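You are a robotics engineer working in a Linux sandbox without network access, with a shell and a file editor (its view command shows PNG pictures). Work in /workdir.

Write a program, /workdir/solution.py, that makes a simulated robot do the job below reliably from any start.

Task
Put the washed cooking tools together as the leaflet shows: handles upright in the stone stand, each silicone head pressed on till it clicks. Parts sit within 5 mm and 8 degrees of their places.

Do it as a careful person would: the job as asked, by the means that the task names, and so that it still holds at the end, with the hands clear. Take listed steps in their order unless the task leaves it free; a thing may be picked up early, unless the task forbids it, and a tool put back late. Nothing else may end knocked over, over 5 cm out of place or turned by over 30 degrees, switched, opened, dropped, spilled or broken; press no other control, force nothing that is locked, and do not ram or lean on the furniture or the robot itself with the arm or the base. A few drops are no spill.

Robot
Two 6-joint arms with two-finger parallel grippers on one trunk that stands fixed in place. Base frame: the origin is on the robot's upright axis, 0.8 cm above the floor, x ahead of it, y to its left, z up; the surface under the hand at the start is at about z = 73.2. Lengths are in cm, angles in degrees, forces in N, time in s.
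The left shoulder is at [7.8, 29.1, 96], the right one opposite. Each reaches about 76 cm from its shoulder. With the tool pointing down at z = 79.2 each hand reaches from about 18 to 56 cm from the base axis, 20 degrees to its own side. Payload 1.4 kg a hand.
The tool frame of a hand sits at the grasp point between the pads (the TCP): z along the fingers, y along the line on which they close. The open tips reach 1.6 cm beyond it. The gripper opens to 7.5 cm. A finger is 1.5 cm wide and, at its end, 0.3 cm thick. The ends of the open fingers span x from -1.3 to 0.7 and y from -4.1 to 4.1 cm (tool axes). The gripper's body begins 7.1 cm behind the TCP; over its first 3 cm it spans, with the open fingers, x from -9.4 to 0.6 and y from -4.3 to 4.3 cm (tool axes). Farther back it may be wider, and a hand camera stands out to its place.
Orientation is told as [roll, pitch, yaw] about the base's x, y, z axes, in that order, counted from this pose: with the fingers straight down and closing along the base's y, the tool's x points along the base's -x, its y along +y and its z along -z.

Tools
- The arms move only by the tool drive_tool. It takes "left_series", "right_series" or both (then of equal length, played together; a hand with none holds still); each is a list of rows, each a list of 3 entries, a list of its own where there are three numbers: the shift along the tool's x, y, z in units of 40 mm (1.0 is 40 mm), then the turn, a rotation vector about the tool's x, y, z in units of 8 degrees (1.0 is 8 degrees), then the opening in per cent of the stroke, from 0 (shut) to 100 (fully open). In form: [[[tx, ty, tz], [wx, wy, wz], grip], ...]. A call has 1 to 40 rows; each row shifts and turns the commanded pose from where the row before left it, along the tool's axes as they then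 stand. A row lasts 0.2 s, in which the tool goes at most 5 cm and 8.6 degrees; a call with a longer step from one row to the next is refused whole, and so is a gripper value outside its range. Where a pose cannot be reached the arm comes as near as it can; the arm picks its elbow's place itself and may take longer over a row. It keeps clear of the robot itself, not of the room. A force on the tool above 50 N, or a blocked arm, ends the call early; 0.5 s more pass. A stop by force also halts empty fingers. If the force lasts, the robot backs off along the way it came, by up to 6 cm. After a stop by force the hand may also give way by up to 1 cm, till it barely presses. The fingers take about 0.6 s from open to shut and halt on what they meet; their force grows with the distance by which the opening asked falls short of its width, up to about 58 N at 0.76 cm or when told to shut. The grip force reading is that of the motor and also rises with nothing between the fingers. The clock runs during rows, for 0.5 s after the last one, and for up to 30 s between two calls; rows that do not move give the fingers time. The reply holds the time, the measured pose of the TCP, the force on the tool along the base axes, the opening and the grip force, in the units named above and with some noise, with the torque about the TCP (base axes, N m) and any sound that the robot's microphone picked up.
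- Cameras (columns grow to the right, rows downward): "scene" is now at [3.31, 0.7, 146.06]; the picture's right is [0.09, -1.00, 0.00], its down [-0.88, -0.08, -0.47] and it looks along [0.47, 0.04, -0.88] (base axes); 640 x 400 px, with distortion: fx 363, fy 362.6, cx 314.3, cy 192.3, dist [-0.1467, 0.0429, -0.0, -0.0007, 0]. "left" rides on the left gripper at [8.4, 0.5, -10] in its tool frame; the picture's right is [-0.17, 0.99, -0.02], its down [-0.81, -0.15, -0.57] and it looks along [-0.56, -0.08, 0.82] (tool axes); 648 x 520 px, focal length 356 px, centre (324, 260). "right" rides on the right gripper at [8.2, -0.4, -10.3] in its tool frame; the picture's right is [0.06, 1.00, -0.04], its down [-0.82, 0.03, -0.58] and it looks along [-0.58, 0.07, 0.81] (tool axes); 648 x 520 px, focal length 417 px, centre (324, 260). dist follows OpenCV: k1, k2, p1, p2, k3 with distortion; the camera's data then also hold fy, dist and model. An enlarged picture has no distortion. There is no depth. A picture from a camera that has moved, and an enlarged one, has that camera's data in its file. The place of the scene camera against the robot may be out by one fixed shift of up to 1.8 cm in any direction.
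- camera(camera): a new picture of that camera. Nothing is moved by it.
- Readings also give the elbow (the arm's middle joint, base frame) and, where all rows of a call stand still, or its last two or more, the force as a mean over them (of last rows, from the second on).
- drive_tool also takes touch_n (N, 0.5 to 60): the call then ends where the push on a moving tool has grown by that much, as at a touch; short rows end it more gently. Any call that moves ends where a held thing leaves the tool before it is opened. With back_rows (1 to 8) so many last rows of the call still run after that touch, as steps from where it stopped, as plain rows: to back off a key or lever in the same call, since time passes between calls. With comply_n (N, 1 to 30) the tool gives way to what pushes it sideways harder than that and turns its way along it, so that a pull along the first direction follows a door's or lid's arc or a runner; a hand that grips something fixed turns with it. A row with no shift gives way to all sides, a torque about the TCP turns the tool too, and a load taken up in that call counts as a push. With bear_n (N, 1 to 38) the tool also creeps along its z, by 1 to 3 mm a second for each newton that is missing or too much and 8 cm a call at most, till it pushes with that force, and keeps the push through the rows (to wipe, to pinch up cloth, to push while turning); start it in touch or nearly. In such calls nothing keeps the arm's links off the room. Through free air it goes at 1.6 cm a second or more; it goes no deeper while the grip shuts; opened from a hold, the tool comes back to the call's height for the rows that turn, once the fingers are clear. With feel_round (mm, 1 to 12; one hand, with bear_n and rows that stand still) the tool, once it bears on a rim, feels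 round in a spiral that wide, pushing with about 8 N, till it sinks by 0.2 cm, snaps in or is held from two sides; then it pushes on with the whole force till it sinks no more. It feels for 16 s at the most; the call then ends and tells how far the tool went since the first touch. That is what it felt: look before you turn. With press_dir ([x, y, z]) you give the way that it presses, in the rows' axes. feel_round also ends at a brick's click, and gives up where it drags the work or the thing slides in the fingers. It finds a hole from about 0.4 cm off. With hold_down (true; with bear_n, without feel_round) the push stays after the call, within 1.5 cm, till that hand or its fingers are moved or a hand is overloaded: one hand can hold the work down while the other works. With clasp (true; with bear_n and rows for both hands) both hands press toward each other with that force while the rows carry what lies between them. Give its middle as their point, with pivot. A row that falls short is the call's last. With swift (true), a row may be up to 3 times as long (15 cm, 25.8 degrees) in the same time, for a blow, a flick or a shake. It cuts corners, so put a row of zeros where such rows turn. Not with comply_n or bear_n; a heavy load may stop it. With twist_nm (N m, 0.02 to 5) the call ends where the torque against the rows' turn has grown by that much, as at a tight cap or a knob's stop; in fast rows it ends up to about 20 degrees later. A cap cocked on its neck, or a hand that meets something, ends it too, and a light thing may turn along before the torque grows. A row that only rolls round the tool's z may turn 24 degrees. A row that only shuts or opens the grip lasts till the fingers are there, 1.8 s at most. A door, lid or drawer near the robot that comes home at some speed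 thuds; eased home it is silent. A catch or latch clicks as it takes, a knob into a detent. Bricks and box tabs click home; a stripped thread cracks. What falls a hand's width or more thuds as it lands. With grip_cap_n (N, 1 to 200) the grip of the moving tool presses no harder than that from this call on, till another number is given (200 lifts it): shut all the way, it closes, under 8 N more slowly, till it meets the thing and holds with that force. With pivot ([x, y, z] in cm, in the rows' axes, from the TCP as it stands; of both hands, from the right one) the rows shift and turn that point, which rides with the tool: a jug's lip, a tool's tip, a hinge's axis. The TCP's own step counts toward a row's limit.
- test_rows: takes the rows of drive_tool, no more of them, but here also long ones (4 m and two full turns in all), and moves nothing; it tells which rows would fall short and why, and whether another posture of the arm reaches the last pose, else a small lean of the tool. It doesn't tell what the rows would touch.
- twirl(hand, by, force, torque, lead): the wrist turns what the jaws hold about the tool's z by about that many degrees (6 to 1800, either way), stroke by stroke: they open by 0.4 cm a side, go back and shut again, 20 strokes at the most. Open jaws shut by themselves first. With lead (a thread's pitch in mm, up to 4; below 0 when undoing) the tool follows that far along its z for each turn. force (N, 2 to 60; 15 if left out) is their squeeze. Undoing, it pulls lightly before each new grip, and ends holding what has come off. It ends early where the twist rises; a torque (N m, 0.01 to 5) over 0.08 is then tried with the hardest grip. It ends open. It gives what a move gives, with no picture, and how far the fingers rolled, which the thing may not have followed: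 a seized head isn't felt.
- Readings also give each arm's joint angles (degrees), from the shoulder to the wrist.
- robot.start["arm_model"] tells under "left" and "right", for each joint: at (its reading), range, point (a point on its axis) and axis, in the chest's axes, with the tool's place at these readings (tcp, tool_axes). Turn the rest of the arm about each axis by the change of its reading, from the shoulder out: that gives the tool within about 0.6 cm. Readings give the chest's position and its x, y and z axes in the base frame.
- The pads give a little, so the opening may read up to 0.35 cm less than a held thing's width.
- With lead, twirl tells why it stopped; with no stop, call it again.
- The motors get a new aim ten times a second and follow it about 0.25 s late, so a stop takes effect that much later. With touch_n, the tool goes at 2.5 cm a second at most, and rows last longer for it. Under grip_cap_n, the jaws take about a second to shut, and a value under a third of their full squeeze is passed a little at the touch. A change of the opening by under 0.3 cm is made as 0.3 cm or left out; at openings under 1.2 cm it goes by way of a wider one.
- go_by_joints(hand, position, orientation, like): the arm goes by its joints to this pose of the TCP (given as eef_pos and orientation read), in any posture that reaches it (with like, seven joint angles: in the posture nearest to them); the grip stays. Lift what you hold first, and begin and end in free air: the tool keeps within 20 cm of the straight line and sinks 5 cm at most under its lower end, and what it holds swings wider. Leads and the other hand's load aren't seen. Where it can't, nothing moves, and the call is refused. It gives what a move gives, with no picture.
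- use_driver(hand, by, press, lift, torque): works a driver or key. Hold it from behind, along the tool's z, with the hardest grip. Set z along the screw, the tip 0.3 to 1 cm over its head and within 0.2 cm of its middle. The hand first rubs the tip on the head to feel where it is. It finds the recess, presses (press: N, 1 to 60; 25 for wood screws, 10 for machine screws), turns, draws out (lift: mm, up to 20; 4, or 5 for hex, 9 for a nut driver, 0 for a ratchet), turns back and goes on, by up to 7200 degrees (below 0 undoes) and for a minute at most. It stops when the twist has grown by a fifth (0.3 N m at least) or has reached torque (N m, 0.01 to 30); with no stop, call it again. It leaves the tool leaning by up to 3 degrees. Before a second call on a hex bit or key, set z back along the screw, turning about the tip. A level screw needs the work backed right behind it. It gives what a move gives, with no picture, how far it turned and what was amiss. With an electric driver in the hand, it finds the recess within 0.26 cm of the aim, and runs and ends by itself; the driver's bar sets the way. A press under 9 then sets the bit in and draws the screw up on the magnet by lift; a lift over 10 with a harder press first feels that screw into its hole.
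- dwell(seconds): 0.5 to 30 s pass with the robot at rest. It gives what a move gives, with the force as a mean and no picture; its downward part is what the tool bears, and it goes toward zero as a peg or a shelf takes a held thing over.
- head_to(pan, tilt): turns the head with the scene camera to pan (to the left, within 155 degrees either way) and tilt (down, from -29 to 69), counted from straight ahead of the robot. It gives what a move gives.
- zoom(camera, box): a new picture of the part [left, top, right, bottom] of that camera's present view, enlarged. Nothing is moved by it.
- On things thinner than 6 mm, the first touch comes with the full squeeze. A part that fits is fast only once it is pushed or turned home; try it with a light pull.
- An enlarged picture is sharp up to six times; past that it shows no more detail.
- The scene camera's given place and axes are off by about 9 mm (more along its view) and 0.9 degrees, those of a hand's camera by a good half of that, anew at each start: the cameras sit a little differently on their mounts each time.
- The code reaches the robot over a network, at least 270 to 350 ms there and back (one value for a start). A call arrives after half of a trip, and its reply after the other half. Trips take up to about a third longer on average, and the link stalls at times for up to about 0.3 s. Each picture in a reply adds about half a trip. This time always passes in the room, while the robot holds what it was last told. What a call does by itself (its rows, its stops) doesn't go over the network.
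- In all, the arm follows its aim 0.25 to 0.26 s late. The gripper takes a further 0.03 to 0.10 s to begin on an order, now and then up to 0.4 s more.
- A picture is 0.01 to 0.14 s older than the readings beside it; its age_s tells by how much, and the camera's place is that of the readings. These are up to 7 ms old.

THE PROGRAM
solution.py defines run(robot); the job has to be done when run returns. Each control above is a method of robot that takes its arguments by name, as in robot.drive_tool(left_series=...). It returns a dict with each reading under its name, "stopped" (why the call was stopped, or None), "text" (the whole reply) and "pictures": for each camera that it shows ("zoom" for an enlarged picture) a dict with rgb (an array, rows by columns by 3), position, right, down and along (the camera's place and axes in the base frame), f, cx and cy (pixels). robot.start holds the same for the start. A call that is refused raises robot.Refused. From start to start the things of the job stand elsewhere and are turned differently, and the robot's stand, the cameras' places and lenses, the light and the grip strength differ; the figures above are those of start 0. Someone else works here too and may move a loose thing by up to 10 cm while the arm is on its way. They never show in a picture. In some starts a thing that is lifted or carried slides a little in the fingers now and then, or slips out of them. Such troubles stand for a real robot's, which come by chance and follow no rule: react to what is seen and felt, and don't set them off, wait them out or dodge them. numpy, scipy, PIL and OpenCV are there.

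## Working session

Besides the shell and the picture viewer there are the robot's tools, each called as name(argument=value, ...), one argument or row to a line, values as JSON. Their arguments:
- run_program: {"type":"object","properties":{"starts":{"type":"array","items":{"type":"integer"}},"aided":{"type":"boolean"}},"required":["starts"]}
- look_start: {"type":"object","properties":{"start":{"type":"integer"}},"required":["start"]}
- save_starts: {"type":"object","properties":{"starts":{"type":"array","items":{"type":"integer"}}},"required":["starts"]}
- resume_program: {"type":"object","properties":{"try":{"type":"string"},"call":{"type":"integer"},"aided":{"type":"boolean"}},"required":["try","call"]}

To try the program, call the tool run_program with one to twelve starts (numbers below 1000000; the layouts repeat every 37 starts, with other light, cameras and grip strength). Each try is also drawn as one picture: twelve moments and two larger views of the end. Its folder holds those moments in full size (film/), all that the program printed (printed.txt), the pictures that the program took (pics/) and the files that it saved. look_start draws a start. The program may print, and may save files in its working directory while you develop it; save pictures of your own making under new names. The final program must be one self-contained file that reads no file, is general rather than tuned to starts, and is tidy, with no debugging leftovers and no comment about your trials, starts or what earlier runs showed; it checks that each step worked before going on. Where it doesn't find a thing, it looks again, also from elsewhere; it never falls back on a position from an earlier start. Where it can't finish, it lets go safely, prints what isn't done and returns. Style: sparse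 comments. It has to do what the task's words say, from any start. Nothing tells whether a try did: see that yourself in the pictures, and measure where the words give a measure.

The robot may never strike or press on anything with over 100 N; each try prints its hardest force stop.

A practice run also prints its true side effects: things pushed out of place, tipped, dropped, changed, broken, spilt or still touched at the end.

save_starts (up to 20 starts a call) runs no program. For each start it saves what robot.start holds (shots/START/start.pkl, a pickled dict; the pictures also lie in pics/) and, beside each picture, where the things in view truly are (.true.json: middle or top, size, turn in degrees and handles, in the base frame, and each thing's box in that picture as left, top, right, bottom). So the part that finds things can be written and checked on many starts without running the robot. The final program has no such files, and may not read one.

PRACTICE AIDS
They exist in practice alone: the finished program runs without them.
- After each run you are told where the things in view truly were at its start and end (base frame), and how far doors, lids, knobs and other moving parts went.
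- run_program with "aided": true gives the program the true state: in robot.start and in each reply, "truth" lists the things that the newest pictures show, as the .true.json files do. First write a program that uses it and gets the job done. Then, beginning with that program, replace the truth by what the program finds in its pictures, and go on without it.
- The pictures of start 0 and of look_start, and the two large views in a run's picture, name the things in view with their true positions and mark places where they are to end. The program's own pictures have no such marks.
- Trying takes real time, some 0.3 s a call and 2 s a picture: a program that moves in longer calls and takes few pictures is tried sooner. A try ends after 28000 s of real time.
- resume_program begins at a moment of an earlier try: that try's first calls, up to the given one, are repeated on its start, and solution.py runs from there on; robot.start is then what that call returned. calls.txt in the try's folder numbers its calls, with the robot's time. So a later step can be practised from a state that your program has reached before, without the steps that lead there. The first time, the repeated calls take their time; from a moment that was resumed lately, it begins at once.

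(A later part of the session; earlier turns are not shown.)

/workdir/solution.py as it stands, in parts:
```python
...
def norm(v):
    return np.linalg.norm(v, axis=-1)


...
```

run_program(
  starts=[27,28,29,30,31,32,33,34,35,36],
)

```text
start 27: the program ran to its end; ended at 1207 s after 808 calls; force stops 0; side effects: none; picture: runs/035_start27/film.png
truly, at the start (base frame, cm): stone utensil stand middle [55.8, 8.4, 76.5], turned 69.0 degrees; beech handle middle [54.9, 50.4, 77.4], turned -103.0 degrees; beech handle middle [54.6, 45.4, 77.4], turned -94.0 degrees; beech handle middle [54.6, 41.3, 77.4], turned -95.0 degrees; beech handle middle [54.9, 35.7, 77.4], turned -103.0 degrees; pink spatula head middle [62.6, -26.8, 80.3], turned 110.0 degrees; green turner head middle [51.1, -22.1, 80.4], turned -76.0 degrees; yellow scraper head middle [58.7, -15.9, 76.2], turned 127.0 degrees; blue brush head middle [44.6, -19.2, 75.8], turned 68.0 degrees; ribbed drying board middle [54.1, 43.9, 75.7], turned -90.0 degrees; pegged drying board middle [56.3, -25.1, 75.9], turned -76.0 degrees
truly, at the end (base frame, cm): stone utensil stand middle [55.8, 8.4, 76.5], turned 69.0 degrees; beech handle middle [52.2, -1.0, 84.1], turned -111.0 degrees; beech handle middle [54.7, 5.2, 84.1], turned -112.0 degrees; beech handle middle [57.0, 11.5, 84.1], turned -112.0 degrees; beech handle middle [59.5, 17.8, 84.1], turned -111.0 degrees; pink spatula head middle [59.5, 17.8, 94.9], turned -111.0 degrees; green turner head middle [57.0, 11.4, 95.0], turned 68.0 degrees; yellow scraper head middle [54.7, 5.2, 94.9], turned -112.0 degrees; blue brush head middle [52.2, -1.0, 94.4], turned 70.0 degrees; ribbed drying board middle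 [54.1, 43.9, 75.7], turned -90.0 degrees; pegged drying board middle [56.5, -25.6, 75.9], turned -76.0 degrees
Setback: yellow is not home yet
Setback: yellow is not home yet
All four tools are put together.

start 28: the program ran to its end; ended at 1114 s after 719 calls; force stops 0; side effects: none; picture: runs/035_start28/film.png
truly, at the start (base frame, cm): stone utensil stand middle [46.4, -2.6, 75.2], turned 156.0 degrees; beech handle middle [46.0, 40.4, 75.7], turned -83.0 degrees; beech handle middle [48.0, 34.2, 75.7], turned -61.0 degrees; beech handle middle [49.8, 30.7, 75.7], turned -64.0 degrees; beech handle middle [51.5, 24.4, 75.7], turned -57.0 degrees; pink spatula head middle [47.2, -42.0, 79.2], turned -71.0 degrees; green turner head middle [39.2, -35.3, 79.3], turned -83.0 degrees; yellow scraper head middle [37.1, -42.9, 74.8], turned 147.0 degrees; blue brush head middle [52.6, -43.6, 75.0], turned -14.0 degrees; ribbed drying board middle [48.4, 32.6, 74.1], turned -70.0 degrees; pegged drying board middle [44.3, -39.3, 74.5], turned -83.0 degrees
truly, at the end (base frame, cm): stone utensil stand middle [46.4, -2.6, 75.2], turned 156.0 degrees; beech handle middle [43.1, -1.0, 83.4], turned -23.0 degrees; beech handle middle [36.5, 1.8, 83.4], turned -25.0 degrees; beech handle middle [56.3, -6.9, 83.4], turned 157.0 degrees; beech handle middle [49.8, -4.1, 83.4], turned -23.0 degrees; pink spatula head middle [56.3, -6.9, 95.0], turned 157.0 degrees; green turner head middle [49.7, -4.1, 95.1], turned -23.0 degrees; yellow scraper head middle [43.1, -1.1, 94.9], turned 156.0 degrees; blue brush head middle [36.4, 1.8, 94.4], turned 155.0 degrees; pegged drying board middle [44.5, -39.4, 74.5], turned -84.0 degrees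; ribbed drying board middle [48.4, 32.6, 74.1], turned -70.0 degrees
All four tools are put together.

start 29: the program ran to its end; ended at 981 s after 646 calls; force stops 0; side effects: none; picture: runs/035_start29/film.png
truly, at the start (base frame, cm): stone utensil stand middle [46.3, -12.4, 76.0], turned -26.0 degrees; beech handle middle [51.5, 35.2, 76.5], turned -83.0 degrees; beech handle middle [52.1, 29.9, 76.5], turned -89.0 degrees; beech handle middle [50.9, 24.8, 76.5], turned -90.0 degrees; beech handle middle [50.9, 19.3, 76.5], turned -94.0 degrees; pink spatula head middle [45.4, -42.0, 80.1], turned 66.0 degrees; green turner head middle [38.5, -30.2, 80.2], turned -112.0 degrees; yellow scraper head middle [34.3, -30.2, 75.6], turned -154.0 degrees; blue brush head middle [38.1, -43.6, 75.8], turned 153.0 degrees; pegged drying board middle [41.0, -36.4, 75.2], turned -112.0 degrees; ribbed drying board middle [51.3, 28.3, 74.8], turned -91.0 degrees
truly, at the end (base frame, cm): stone utensil stand middle [46.3, -12.4, 76.0], turned -26.0 degrees; beech handle middle [49.7, -14.0, 84.4], turned 154.0 degrees; beech handle middle [56.4, -17.4, 84.4], turned 155.0 degrees; beech handle middle [36.1, -7.5, 84.4], turned -26.0 degrees; beech handle middle [42.9, -10.8, 84.4], turned 154.0 degrees; pink spatula head middle [36.1, -7.5, 96.4], turned -25.0 degrees; green turner head middle [42.9, -10.8, 96.5], turned 153.0 degrees; yellow scraper head middle [49.7, -14.0, 96.4], turned 152.0 degrees; blue brush head middle [56.4, -17.4, 95.9], turned 157.0 degrees; pegged drying board middle [41.0, -36.4, 75.2], turned -112.0 degrees; ribbed drying board middle [51.3, 28.3, 74.8], turned -91.0 degrees
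All four tools are put together.

start 30: the program ran to its end; ended at 1157 s after 739 calls; force stops 0; side effects: none; picture: runs/035_start30/film.png
truly, at the start (base frame, cm): stone utensil stand middle [56.9, 11.3, 75.3], turned 117.0 degrees; beech handle middle [48.9, 49.7, 76.0], turned 103.0 degrees; beech handle middle [47.8, 44.0, 76.0], turned 104.0 degrees; beech handle middle [49.0, 39.4, 76.0], turned 101.0 degrees; beech handle middle [52.9, 35.8, 76.0], turned 113.0 degrees; pink spatula head middle [51.4, -24.4, 79.0], turned 93.0 degrees; green turner head middle [41.5, -18.5, 79.1], turned -86.0 degrees; yellow scraper head middle [55.4, -30.6, 74.8], turned 63.0 degrees; blue brush head middle [37.0, -18.3, 74.8], turned 132.0 degrees; pegged drying board middle [46.0, -22.4, 74.7], turned -86.0 degrees; ribbed drying board middle [50.4, 43.0, 74.4], turned -67.0 degrees
truly, at the end (base frame, cm): stone utensil stand middle [56.9, 11.3, 75.3], turned 116.0 degrees; beech handle middle [61.3, 2.3, 82.8], turned 117.0 degrees; beech handle middle [52.4, 20.2, 82.8], turned 117.0 degrees; beech handle middle [58.4, 8.4, 82.8], turned 116.0 degrees; beech handle middle [55.4, 14.3, 82.8], turned 116.0 degrees; pink spatula head middle [52.4, 20.2, 93.5], turned 118.0 degrees; green turner head middle [55.4, 14.3, 93.6], turned -64.0 degrees; yellow scraper head middle [58.4, 8.4, 93.5], turned -64.0 degrees; blue brush head middle [61.3, 2.3, 93.0], turned 115.0 degrees; ribbed drying board middle [50.4, 43.0, 74.4], turned -67.0 degrees; pegged drying board middle [45.6, -22.2, 74.7], turned -86.0 degrees
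Setback: the left arm does not reach
All four tools are put together.

start 31: the program ran to its end; ended at 992 s after 667 calls; force stops 0; side effects: none; picture: runs/035_start31/film.png
truly, at the start (base frame, cm): stone utensil stand middle [46.0, 3.7, 76.5], turned 36.0 degrees; beech handle middle [43.2, 46.0, 76.9], turned -58.0 degrees; beech handle middle [47.0, 42.6, 76.9], turned -59.0 degrees; beech handle middle [49.4, 35.8, 76.9], turned -73.0 degrees; beech handle middle [52.1, 32.8, 76.9], turned -69.0 degrees; pink spatula head middle [48.2, -33.3, 80.8], turned 60.0 degrees; green turner head middle [45.9, -18.0, 80.8], turned -121.0 degrees; yellow scraper head middle [39.7, -31.8, 75.9], turned -142.0 degrees; blue brush head middle [45.4, -26.4, 76.2], turned -15.0 degrees; ribbed drying board middle [48.1, 38.8, 75.2], turned -64.0 degrees; pegged drying board middle [47.6, -24.6, 75.7], turned -121.0 degrees
truly, at the end (base frame, cm): stone utensil stand middle [46.0, 3.7, 76.5], turned 36.0 degrees; beech handle middle [55.4, 10.5, 85.2], turned -144.0 degrees; beech handle middle [36.5, -3.1, 85.2], turned -145.0 degrees; beech handle middle [42.7, 1.5, 85.2], turned -145.0 degrees; beech handle middle [49.0, 6.0, 85.2], turned -145.0 degrees; pink spatula head middle [55.4, 10.5, 97.5], turned 34.0 degrees; green turner head middle [49.1, 6.0, 97.6], turned -145.0 degrees; yellow scraper head middle [42.7, 1.5, 97.5], turned -145.0 degrees; blue brush head middle [36.5, -3.1, 96.9], turned -145.0 degrees; ribbed drying board middle [48.1, 38.8, 75.2], turned -64.0 degrees; pegged drying board middle [47.6, -24.6, 75.7], turned -121.0 degrees
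All four tools are put together.

start 32: the program ran to its end; ended at 1040 s after 675 calls; force stops 0; side effects: none; picture: runs/035_start32/film.png
truly, at the start (base frame, cm): stone utensil stand middle [47.7, -3.6, 76.1], turned -131.0 degrees; beech handle middle [45.9, 42.8, 76.8], turned -71.0 degrees; beech handle middle [48.8, 36.8, 76.8], turned -92.0 degrees; beech handle middle [49.3, 32.3, 76.8], turned -85.0 degrees; beech handle middle [50.9, 27.7, 76.8], turned -75.0 degrees; pink spatula head middle [41.4, -35.8, 80.2], turned 88.0 degrees; green turner head middle [32.5, -26.3, 80.3], turned -92.0 degrees; yellow scraper head middle [27.1, -36.2, 75.5], turned 146.0 degrees; blue brush head middle [35.3, -37.1, 75.9], turned -40.0 degrees; pegged drying board middle [36.9, -31.1, 75.4], turned -92.0 degrees; ribbed drying board middle [48.3, 35.2, 75.1], turned -83.0 degrees; leaflet middle [72.7, -16.4, 87.2], turned -87.0 degrees
truly, at the end (base frame, cm): stone utensil stand middle [47.7, -3.6, 76.1], turned -131.0 degrees; beech handle middle [50.1, -0.9, 84.4], turned -131.0 degrees; beech handle middle [55.0, 4.7, 84.4], turned -131.0 degrees; beech handle middle [45.3, -6.4, 84.4], turned -131.0 degrees; beech handle middle [40.4, -11.9, 84.4], turned -130.0 degrees; pink spatula head middle [55.0, 4.7, 96.1], turned -130.0 degrees; green turner head middle [50.1, -0.8, 96.2], turned -131.0 degrees; yellow scraper head middle [45.3, -6.4, 96.1], turned -130.0 degrees; blue brush head middle [40.4, -11.9, 95.6], turned 51.0 degrees; pegged drying board middle [36.7, -31.1, 75.4], turned -92.0 degrees; ribbed drying board middle [48.3, 35.2, 75.1], turned -83.0 degrees; checked napkin middle [62.8, -58.0,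 76.1], its own corners [[69.8, -56.6, 74.9], [65.6, -65.2, 74.0], [56.2, -57.5, 74.0], [64.9, -47.0, 74.4]], 17% lying open
All four tools are put together.

start 33: the program ran to its end; ended at 972 s after 659 calls; force stops 0; side effects: none; picture: runs/035_start33/film.png
truly, at the start (base frame, cm): stone utensil stand middle [47.1, -4.9, 77.2], turned -18.0 degrees; beech handle middle [47.1, 34.7, 77.7], turned -111.0 degrees; beech handle middle [45.9, 30.3, 77.7], turned -108.0 degrees; beech handle middle [43.4, 24.7, 77.7], turned -109.0 degrees; beech handle middle [42.9, 18.4, 77.7], turned -110.0 degrees; pink spatula head middle [53.2, -37.8, 81.4], turned 77.0 degrees; green turner head middle [46.0, -26.2, 81.5], turned -103.0 degrees; yellow scraper head middle [49.0, -38.9, 76.8], turned -8.0 degrees; blue brush head middle [39.7, -37.0, 76.9], turned 58.0 degrees; pegged drying board middle [49.6, -32.0, 76.4], turned -103.0 degrees; ribbed drying board middle [44.6, 26.9, 76.0], turned -109.0 degrees
truly, at the end (base frame, cm): stone utensil stand middle [47.1, -4.9, 77.2], turned -18.0 degrees; beech handle middle [58.1, -8.5, 85.8], turned 162.0 degrees; beech handle middle [36.1, -1.3, 85.8], turned -18.0 degrees; beech handle middle [43.4, -3.8, 85.8], turned -19.0 degrees; beech handle middle [50.7, -6.2, 85.8], turned 162.0 degrees; pink spatula head middle [36.1, -1.3, 98.1], turned 162.0 degrees; green turner head middle [43.4, -3.8, 98.2], turned 161.0 degrees; yellow scraper head middle [50.7, -6.2, 98.1], turned 161.0 degrees; blue brush head middle [58.1, -8.6, 97.5], turned 161.0 degrees; ribbed drying board middle [44.6, 26.9, 76.0], turned -109.0 degrees; pegged drying board middle [49.6, -31.9, 76.4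], turned -103.0 degrees
All four tools are put together.

start 34: the program ran to its end; ended at 1775 s after 1000 calls; force stops 0; side effects: none; picture: runs/035_start34/film.png
truly, at the start (base frame, cm): stone utensil stand middle [44.0, -2.7, 75.6], turned -41.0 degrees; beech handle middle [48.3, 33.2, 76.3], turned -113.0 degrees; beech handle middle [44.4, 31.2, 76.3], turned -116.0 degrees; beech handle middle [42.0, 26.6, 76.3], turned -115.0 degrees; beech handle middle [41.5, 21.3, 76.3], turned -109.0 degrees; pink spatula head middle [37.7, -45.2, 79.5], turned 63.0 degrees; green turner head middle [33.8, -33.6, 79.6], turned -117.0 degrees; yellow scraper head middle [36.6, -39.1, 75.3], turned -40.0 degrees; blue brush head middle [34.7, -27.5, 75.3], turned 156.0 degrees; ribbed drying board middle [44.1, 27.3, 74.7], turned -117.0 degrees; pegged drying board middle [35.8, -39.4, 75.0], turned -117.0 degrees
truly, at the end (base frame, cm): stone utensil stand middle [44.1, -2.7, 75.6], turned -41.0 degrees; beech handle middle [36.3, 4.2, 83.5], turned 139.0 degrees; beech handle middle [41.4, -0.3, 83.5], turned -41.0 degrees; beech handle middle [46.7, -5.0, 83.5], turned -42.0 degrees; beech handle middle [51.8, -9.5, 83.5], turned 139.0 degrees; pink spatula head middle [51.8, -9.5, 94.5], turned 139.0 degrees; green turner head middle [46.7, -5.0, 94.6], turned 138.0 degrees; yellow scraper head middle [41.4, -0.3, 94.5], turned 139.0 degrees; blue brush head middle [36.3, 4.2, 94.0], turned 141.0 degrees; pegged drying board middle [36.0, -39.3, 75.0], turned -117.0 degrees; ribbed drying board middle [44.1, 27.3, 74.7], turned -117.0 degrees
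Setback: handle 4 has slid in the fingers
Setback: handle 4 could not be brought to its seat as it was held
Setback: handle 4 is not in sight
Setback: handle 4 is not in sight
Setback: not where it was: green
Setback: yellow is not home yet
All four tools are put together.

start 35: the program ran to its end; ended at 1408 s after 876 calls; force stops 0; side effects: none; picture: runs/035_start35/film.png
truly, at the start (base frame, cm): stone utensil stand middle [54.3, 9.0, 76.7], turned -66.0 degrees; beech handle middle [54.6, 55.1, 77.5], turned -111.0 degrees; beech handle middle [54.6, 50.3, 77.5], turned -108.0 degrees; beech handle middle [52.5, 44.9, 77.5], turned -116.0 degrees; beech handle middle [48.8, 40.3, 77.5], turned -119.0 degrees; pink spatula head middle [53.6, -26.9, 80.6], turned 101.0 degrees; green turner head middle [47.0, -15.8, 80.7], turned -96.0 degrees; yellow scraper head middle [44.7, -10.2, 76.0], turned -19.0 degrees; blue brush head middle [42.1, -23.5, 76.5], turned -178.0 degrees; pegged drying board middle [51.0, -20.7, 76.0], turned -96.0 degrees; ribbed drying board middle [52.5, 47.7, 75.7], turned -113.0 degrees
truly, at the end (base frame, cm): stone utensil stand middle [54.3, 9.0, 76.7], turned -66.0 degrees; beech handle middle [52.9, 12.3, 84.7], turned 111.0 degrees; beech handle middle [50.0, 18.9, 84.7], turned 114.0 degrees; beech handle middle [55.8, 5.8, 84.7], turned -66.0 degrees; beech handle middle [58.7, -0.8, 84.7], turned -66.0 degrees; pink spatula head middle [50.0, 18.9, 96.2], turned -66.0 degrees; green turner head middle [52.9, 12.3, 96.2], turned -70.0 degrees; yellow scraper head middle [55.8, 5.8, 96.1], turned -67.0 degrees; blue brush head middle [58.6, -0.8, 95.6], turned 115.0 degrees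; ribbed drying board middle [52.5, 47.7, 75.7], turned -113.0 degrees; pegged drying board middle [51.0, -20.8, 76.0], turned -96.0 degrees
Setback: handle 3 has slid in the fingers
Setback: handle 3 has slid in the fingers
Setback: handle 3 has slid in the fingers
Setback: handle 3 is laid down, to be taken up afresh
Setback: handle 4 has slid in the fingers
Setback: pink has slid in the fingers
All four tools are put together.

start 36: the program ran to its end; ended at 1054 s after 645 calls; force stops 0; side effects: none; picture: runs/035_start36/film.png
truly, at the start (base frame, cm): stone utensil stand middle [48.6, -3.1, 75.9], turned -177.0 degrees; beech handle middle [53.5, 44.8, 76.4], turned -73.0 degrees; beech handle middle [54.6, 39.7, 76.4], turned -72.0 degrees; beech handle middle [55.2, 36.4, 76.4], turned -72.0 degrees; beech handle middle [57.5, 31.0, 76.4], turned -81.0 degrees; pink spatula head middle [51.3, -37.3, 80.0], turned -117.0 degrees; green turner head middle [45.0, -25.2, 80.1], turned -98.0 degrees; yellow scraper head middle [46.9, -36.7, 75.5], turned -33.0 degrees; blue brush head middle [37.3, -36.5, 75.2], turned 140.0 degrees; pegged drying board middle [48.9, -30.5, 75.2], turned -98.0 degrees; ribbed drying board middle [54.3, 38.0, 74.8], turned -73.0 degrees
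truly, at the end (base frame, cm): stone utensil stand middle [48.6, -3.1, 75.9], turned -177.0 degrees; beech handle middle [52.3, -2.8, 84.2], turned -177.0 degrees; beech handle middle [44.9, -3.4, 84.2], turned -176.0 degrees; beech handle middle [37.4, -3.8, 84.2], turned -176.0 degrees; beech handle middle [59.7, -2.5, 84.2], turned -176.0 degrees; pink spatula head middle [59.7, -2.5, 96.1], turned -177.0 degrees; green turner head middle [52.3, -2.8, 96.2], turned -178.0 degrees; yellow scraper head middle [44.9, -3.4, 96.1], turned -178.0 degrees; blue brush head middle [37.4, -3.8, 95.5], turned -178.0 degrees; pegged drying board middle [48.8, -30.4, 75.2], turned -98.0 degrees; ribbed drying board middle [54.3, 38.0, 74.8], turned -73.0 degrees
All four tools are put together.
```

```bash
cd /workdir && cat > dev/final_check.py <<'E'
import numpy as np
# stand, four handles, pink, green, yellow, blue: x y z turn, copied from the run's reply
D={27:"55.8 8.4 76.5 69 52.2 -1.0 84.1 -111 54.7 5.2 84.1 -112 57.0 11.5 84.1 -112 59.5 17.8 84.1 -111 59.5 17.8 94.9 -111 57.0 11.4 95.0 68 54.7 5.2 94.9 -112 52.2 -1.0 94.4 70",
28:"46.4 -2.6 75.2 156 43.1 -1.0 83.4 -23 36.5 1.8 83.4 -25 56.3 -6.9 83.4 157 49.8 -4.1 83.4 -23 56.3 -6.9 95.0 157 49.7 -4.1 95.1 -23 43.1 -1.1 94.9 156 36.4 1.8 94.4 155",
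29:"46.3 -12.4 76.0 -26 49.7 -14.0 84.4 154 56.4 -17.4 84.4 155 36.1 -7.5 84.4 -26 42.9 -10.8 84.4 154 36.1 -7.5 96.4 -25 42.9 -10.8 96.5 153 49.7 -14.0 96.4 152 56.4 -17.4 95.9 157",
30:"56.9 11.3 75.3 116 61.3 2.3 82.8 117 52.4 20.2 82.8 117 58.4 8.4 82.8 116 55.4 14.3 82.8 116 52.4 20.2 93.5 118 55.4 14.3 93.6 -64 58.4 8.4 93.5 -64 61.3 2.3 93.0 115",
31:"46.0 3.7 76.5 36 55.4 10.5 85.2 -144 36.5 -3.1 85.2 -145 42.7 1.5 85.2 -145 49.0 6.0 85.2 -145 55.4 10.5 97.5 34 49.1 6.0 97.6 -145 42.7 1.5 97.5 -145 36.5 -3.1 96.9 -145",
32:"47.7 -3.6 76.1 -131 50.1 -0.9 84.4 -131 55.0 4.7 84.4 -131 45.3 -6.4 84.4 -131 40.4 -11.9 84.4 -130 55.0 4.7 96.1 -130 50.1 -0.8 96.2 -131 45.3 -6.4 96.1 -130 40.4 -11.9 95.6 51",
33:"47.1 -4.9 77.2 -18 58.1 -8.5 85.8 162 36.1 -1.3 85.8 -18 43.4 -3.8 85.8 -19 50.7 -6.2 85.8 162 36.1 -1.3 98.1 162 43.4 -3.8 98.2 161 50.7 -6.2 98.1 161 58.1 -8.6 97.5 161",
34:"44.1 -2.7 75.6 -41 36.3 4.2 83.5 139 41.4 -0.3 83.5 -41 46.7 -5.0 83.5 -42 51.8 -9.5 83.5 139 51.8 -9.5 94.5 139 46.7 -5.0 94.6 138 41.4 -0.3 94.5 139 36.3 4.2 94.0 141",
35:"54.3 9.0 76.7 -66 52.9 12.3 84.7 111 50.0 18.9 84.7 114 55.8 5.8 84.7 -66 58.7 -0.8 84.7 -66 50.0 18.9 96.2 -66 52.9 12.3 96.2 -70 55.8 5.8 96.1 -67 58.6 -0.8 95.6 115",
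36:"48.6 -3.1 75.9 -177 52.3 -2.8 84.2 -177 44.9 -3.4 84.2 -176 37.4 -3.8 84.2 -176 59.7 -2.5 84.2 -176 59.7 -2.5 96.1 -177 52.3 -2.8 96.2 -178 44.9 -3.4 96.1 -178 37.4 -3.8 95.5 -178"}
for s,t in D.items():
    a=np.array(t.split(),float).reshape(-1,4);st,P=a[0],a[1:]
    u=np.array([np.cos(np.radians(st[3])),np.sin(np.radians(st[3]))]);k=np.ptp((P[:4,:2]-st[:2])@u)/21.6
    holes=st[:2]+np.outer(np.arange(4)-1.5,u)*7.2*k
    xy=np.linalg.norm(P[:,None,:2]-holes,axis=2).min(1)
    z=P[:,2]-st[2]-k*(2.1-3.4+np.array([9.39]*4+[16+l/2 for l in (9.74,9.75,9.69,8.62)]))
    print(s,'scale %.3f  sideways %.1f mm  height %.1f mm  turn %.0f deg'%(k,xy.max()*10,abs(z).max()*10,abs((P[:,3]-st[3]+90)%180-90).max()))
E
python dev/final_check.py; python - <<'E'
import cv2,numpy as np
T=[]
for s in range(27,37):
    im=cv2.imread(f'/workdir/runs/035_start{s}/film.png')[400:600,960:1280];im=cv2.resize(im,None,fx=1.25,fy=1.25,interpolation=cv2.INTER_CUBIC)
    cv2.putText(im,str(s),(350,240),0,0.8,(0,0,255),2);T.append(im)
T+= [T[0]*0]*2
cv2.imwrite('/workdir/view/ends.png',np.vstack([np.hstack(T[i:i+4]) for i in (0,4,8)]))
E
cmp solution.py old/final_034.py && cmp solution.py runs/035_start36/solution.py && echo same
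```

```text
27 scale 0.934  sideways 1.4 mm  height 2.2 mm  turn 1 deg
28 scale 1.001  sideways 1.3 mm  height 3.0 mm  turn 1 deg
29 scale 1.046  sideways 0.7 mm  height 0.6 mm  turn 3 deg
30 scale 0.925  sideways 1.4 mm  height 1.8 mm  turn 2 deg
31 scale 1.078  sideways 1.8 mm  height 1.0 mm  turn 2 deg
32 scale 1.023  sideways 0.8 mm  height 0.7 mm  turn 2 deg
33 scale 1.072  sideways 1.3 mm  height 0.7 mm  turn 1 deg
34 scale 0.958  sideways 1.7 mm  height 2.5 mm  turn 2 deg
35 scale 0.997  sideways 1.0 mm  height 0.9 mm  turn 4 deg
36 scale 1.034  sideways 1.2 mm  height 0.7 mm  turn 1 deg
same
```

View /workdir/view/ends.png

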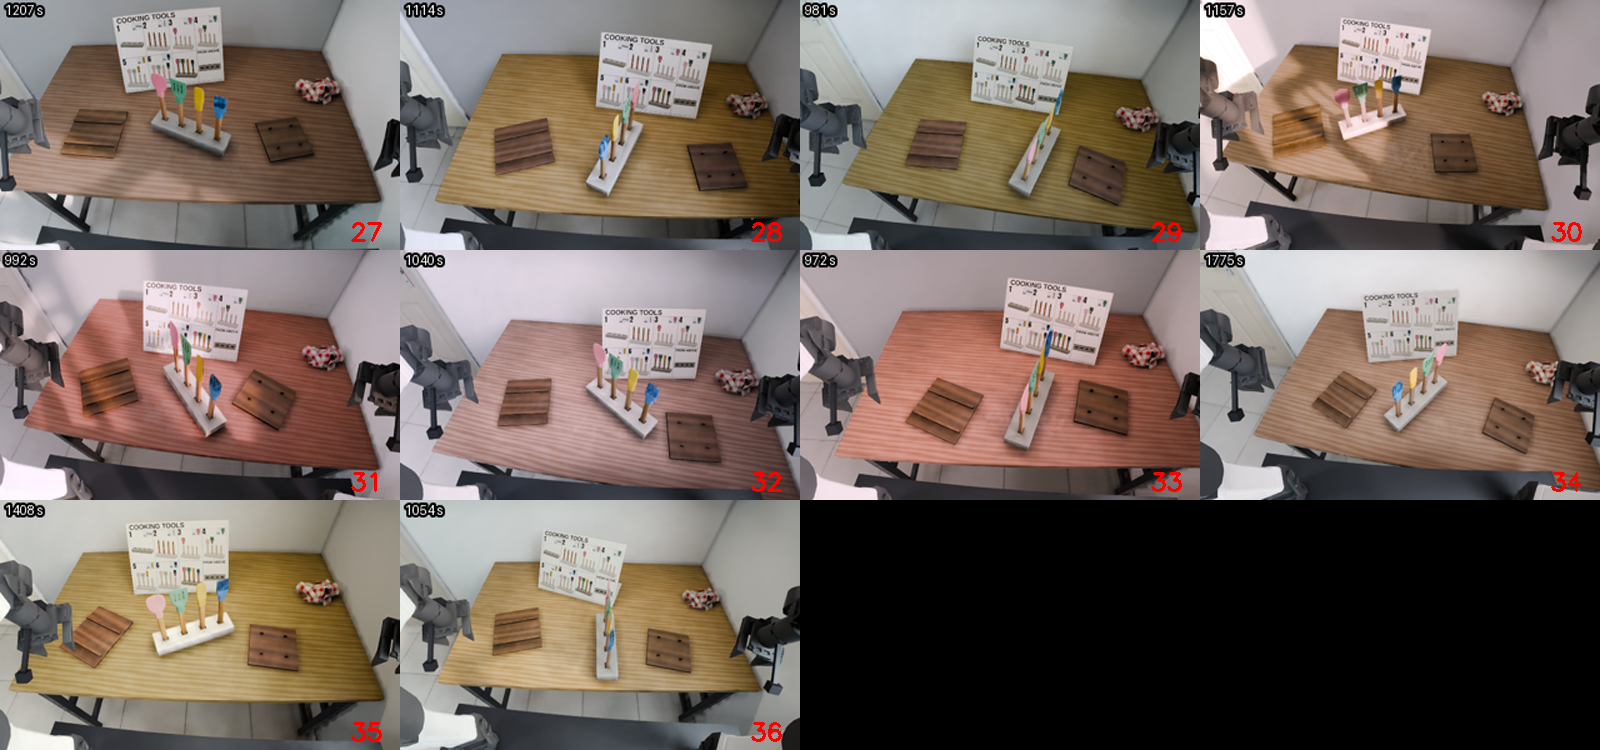

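View /workdir/runs/035_start34/film.png

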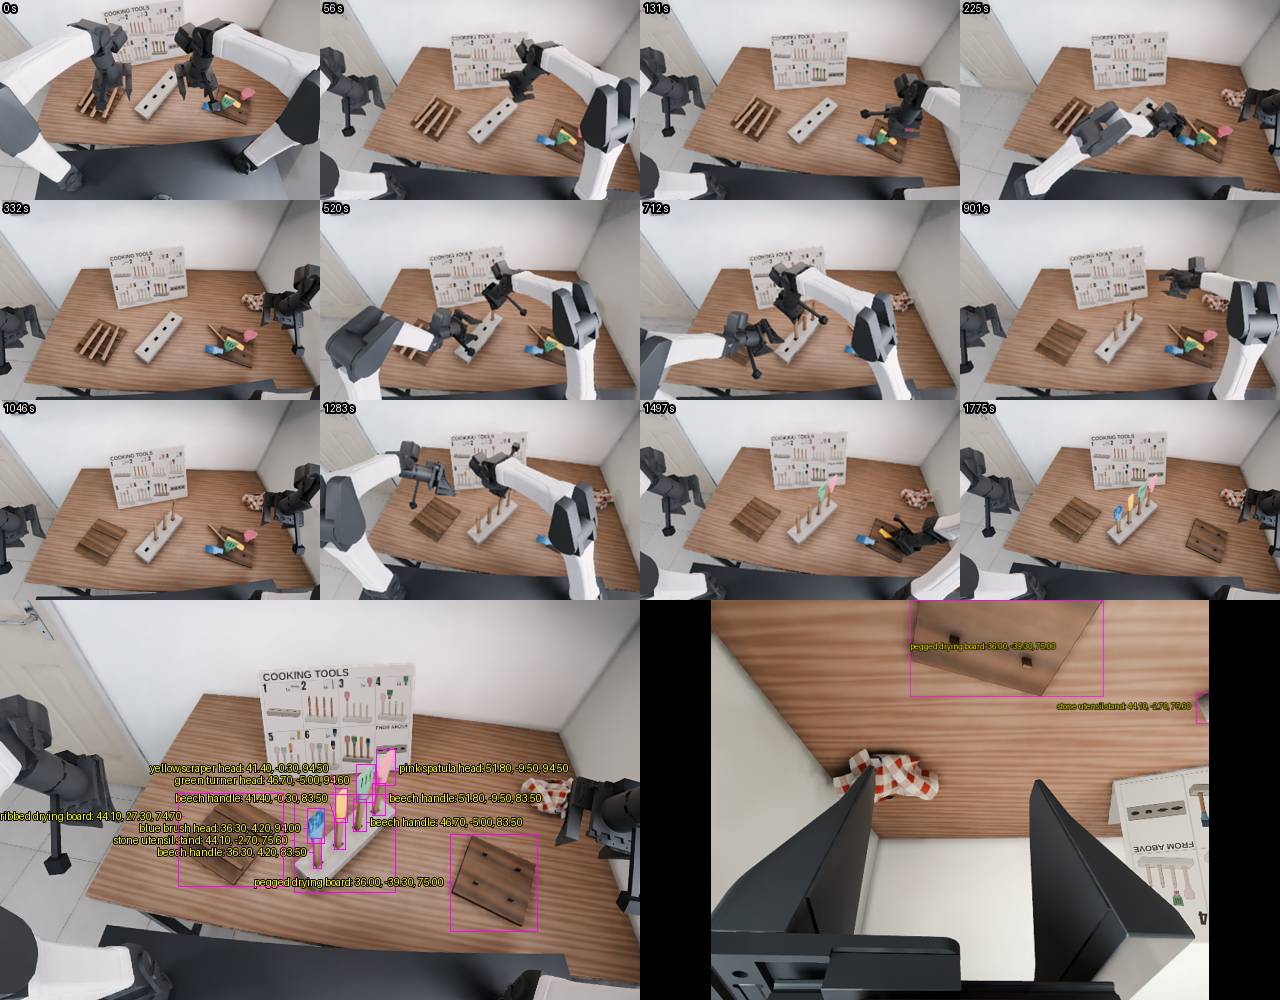

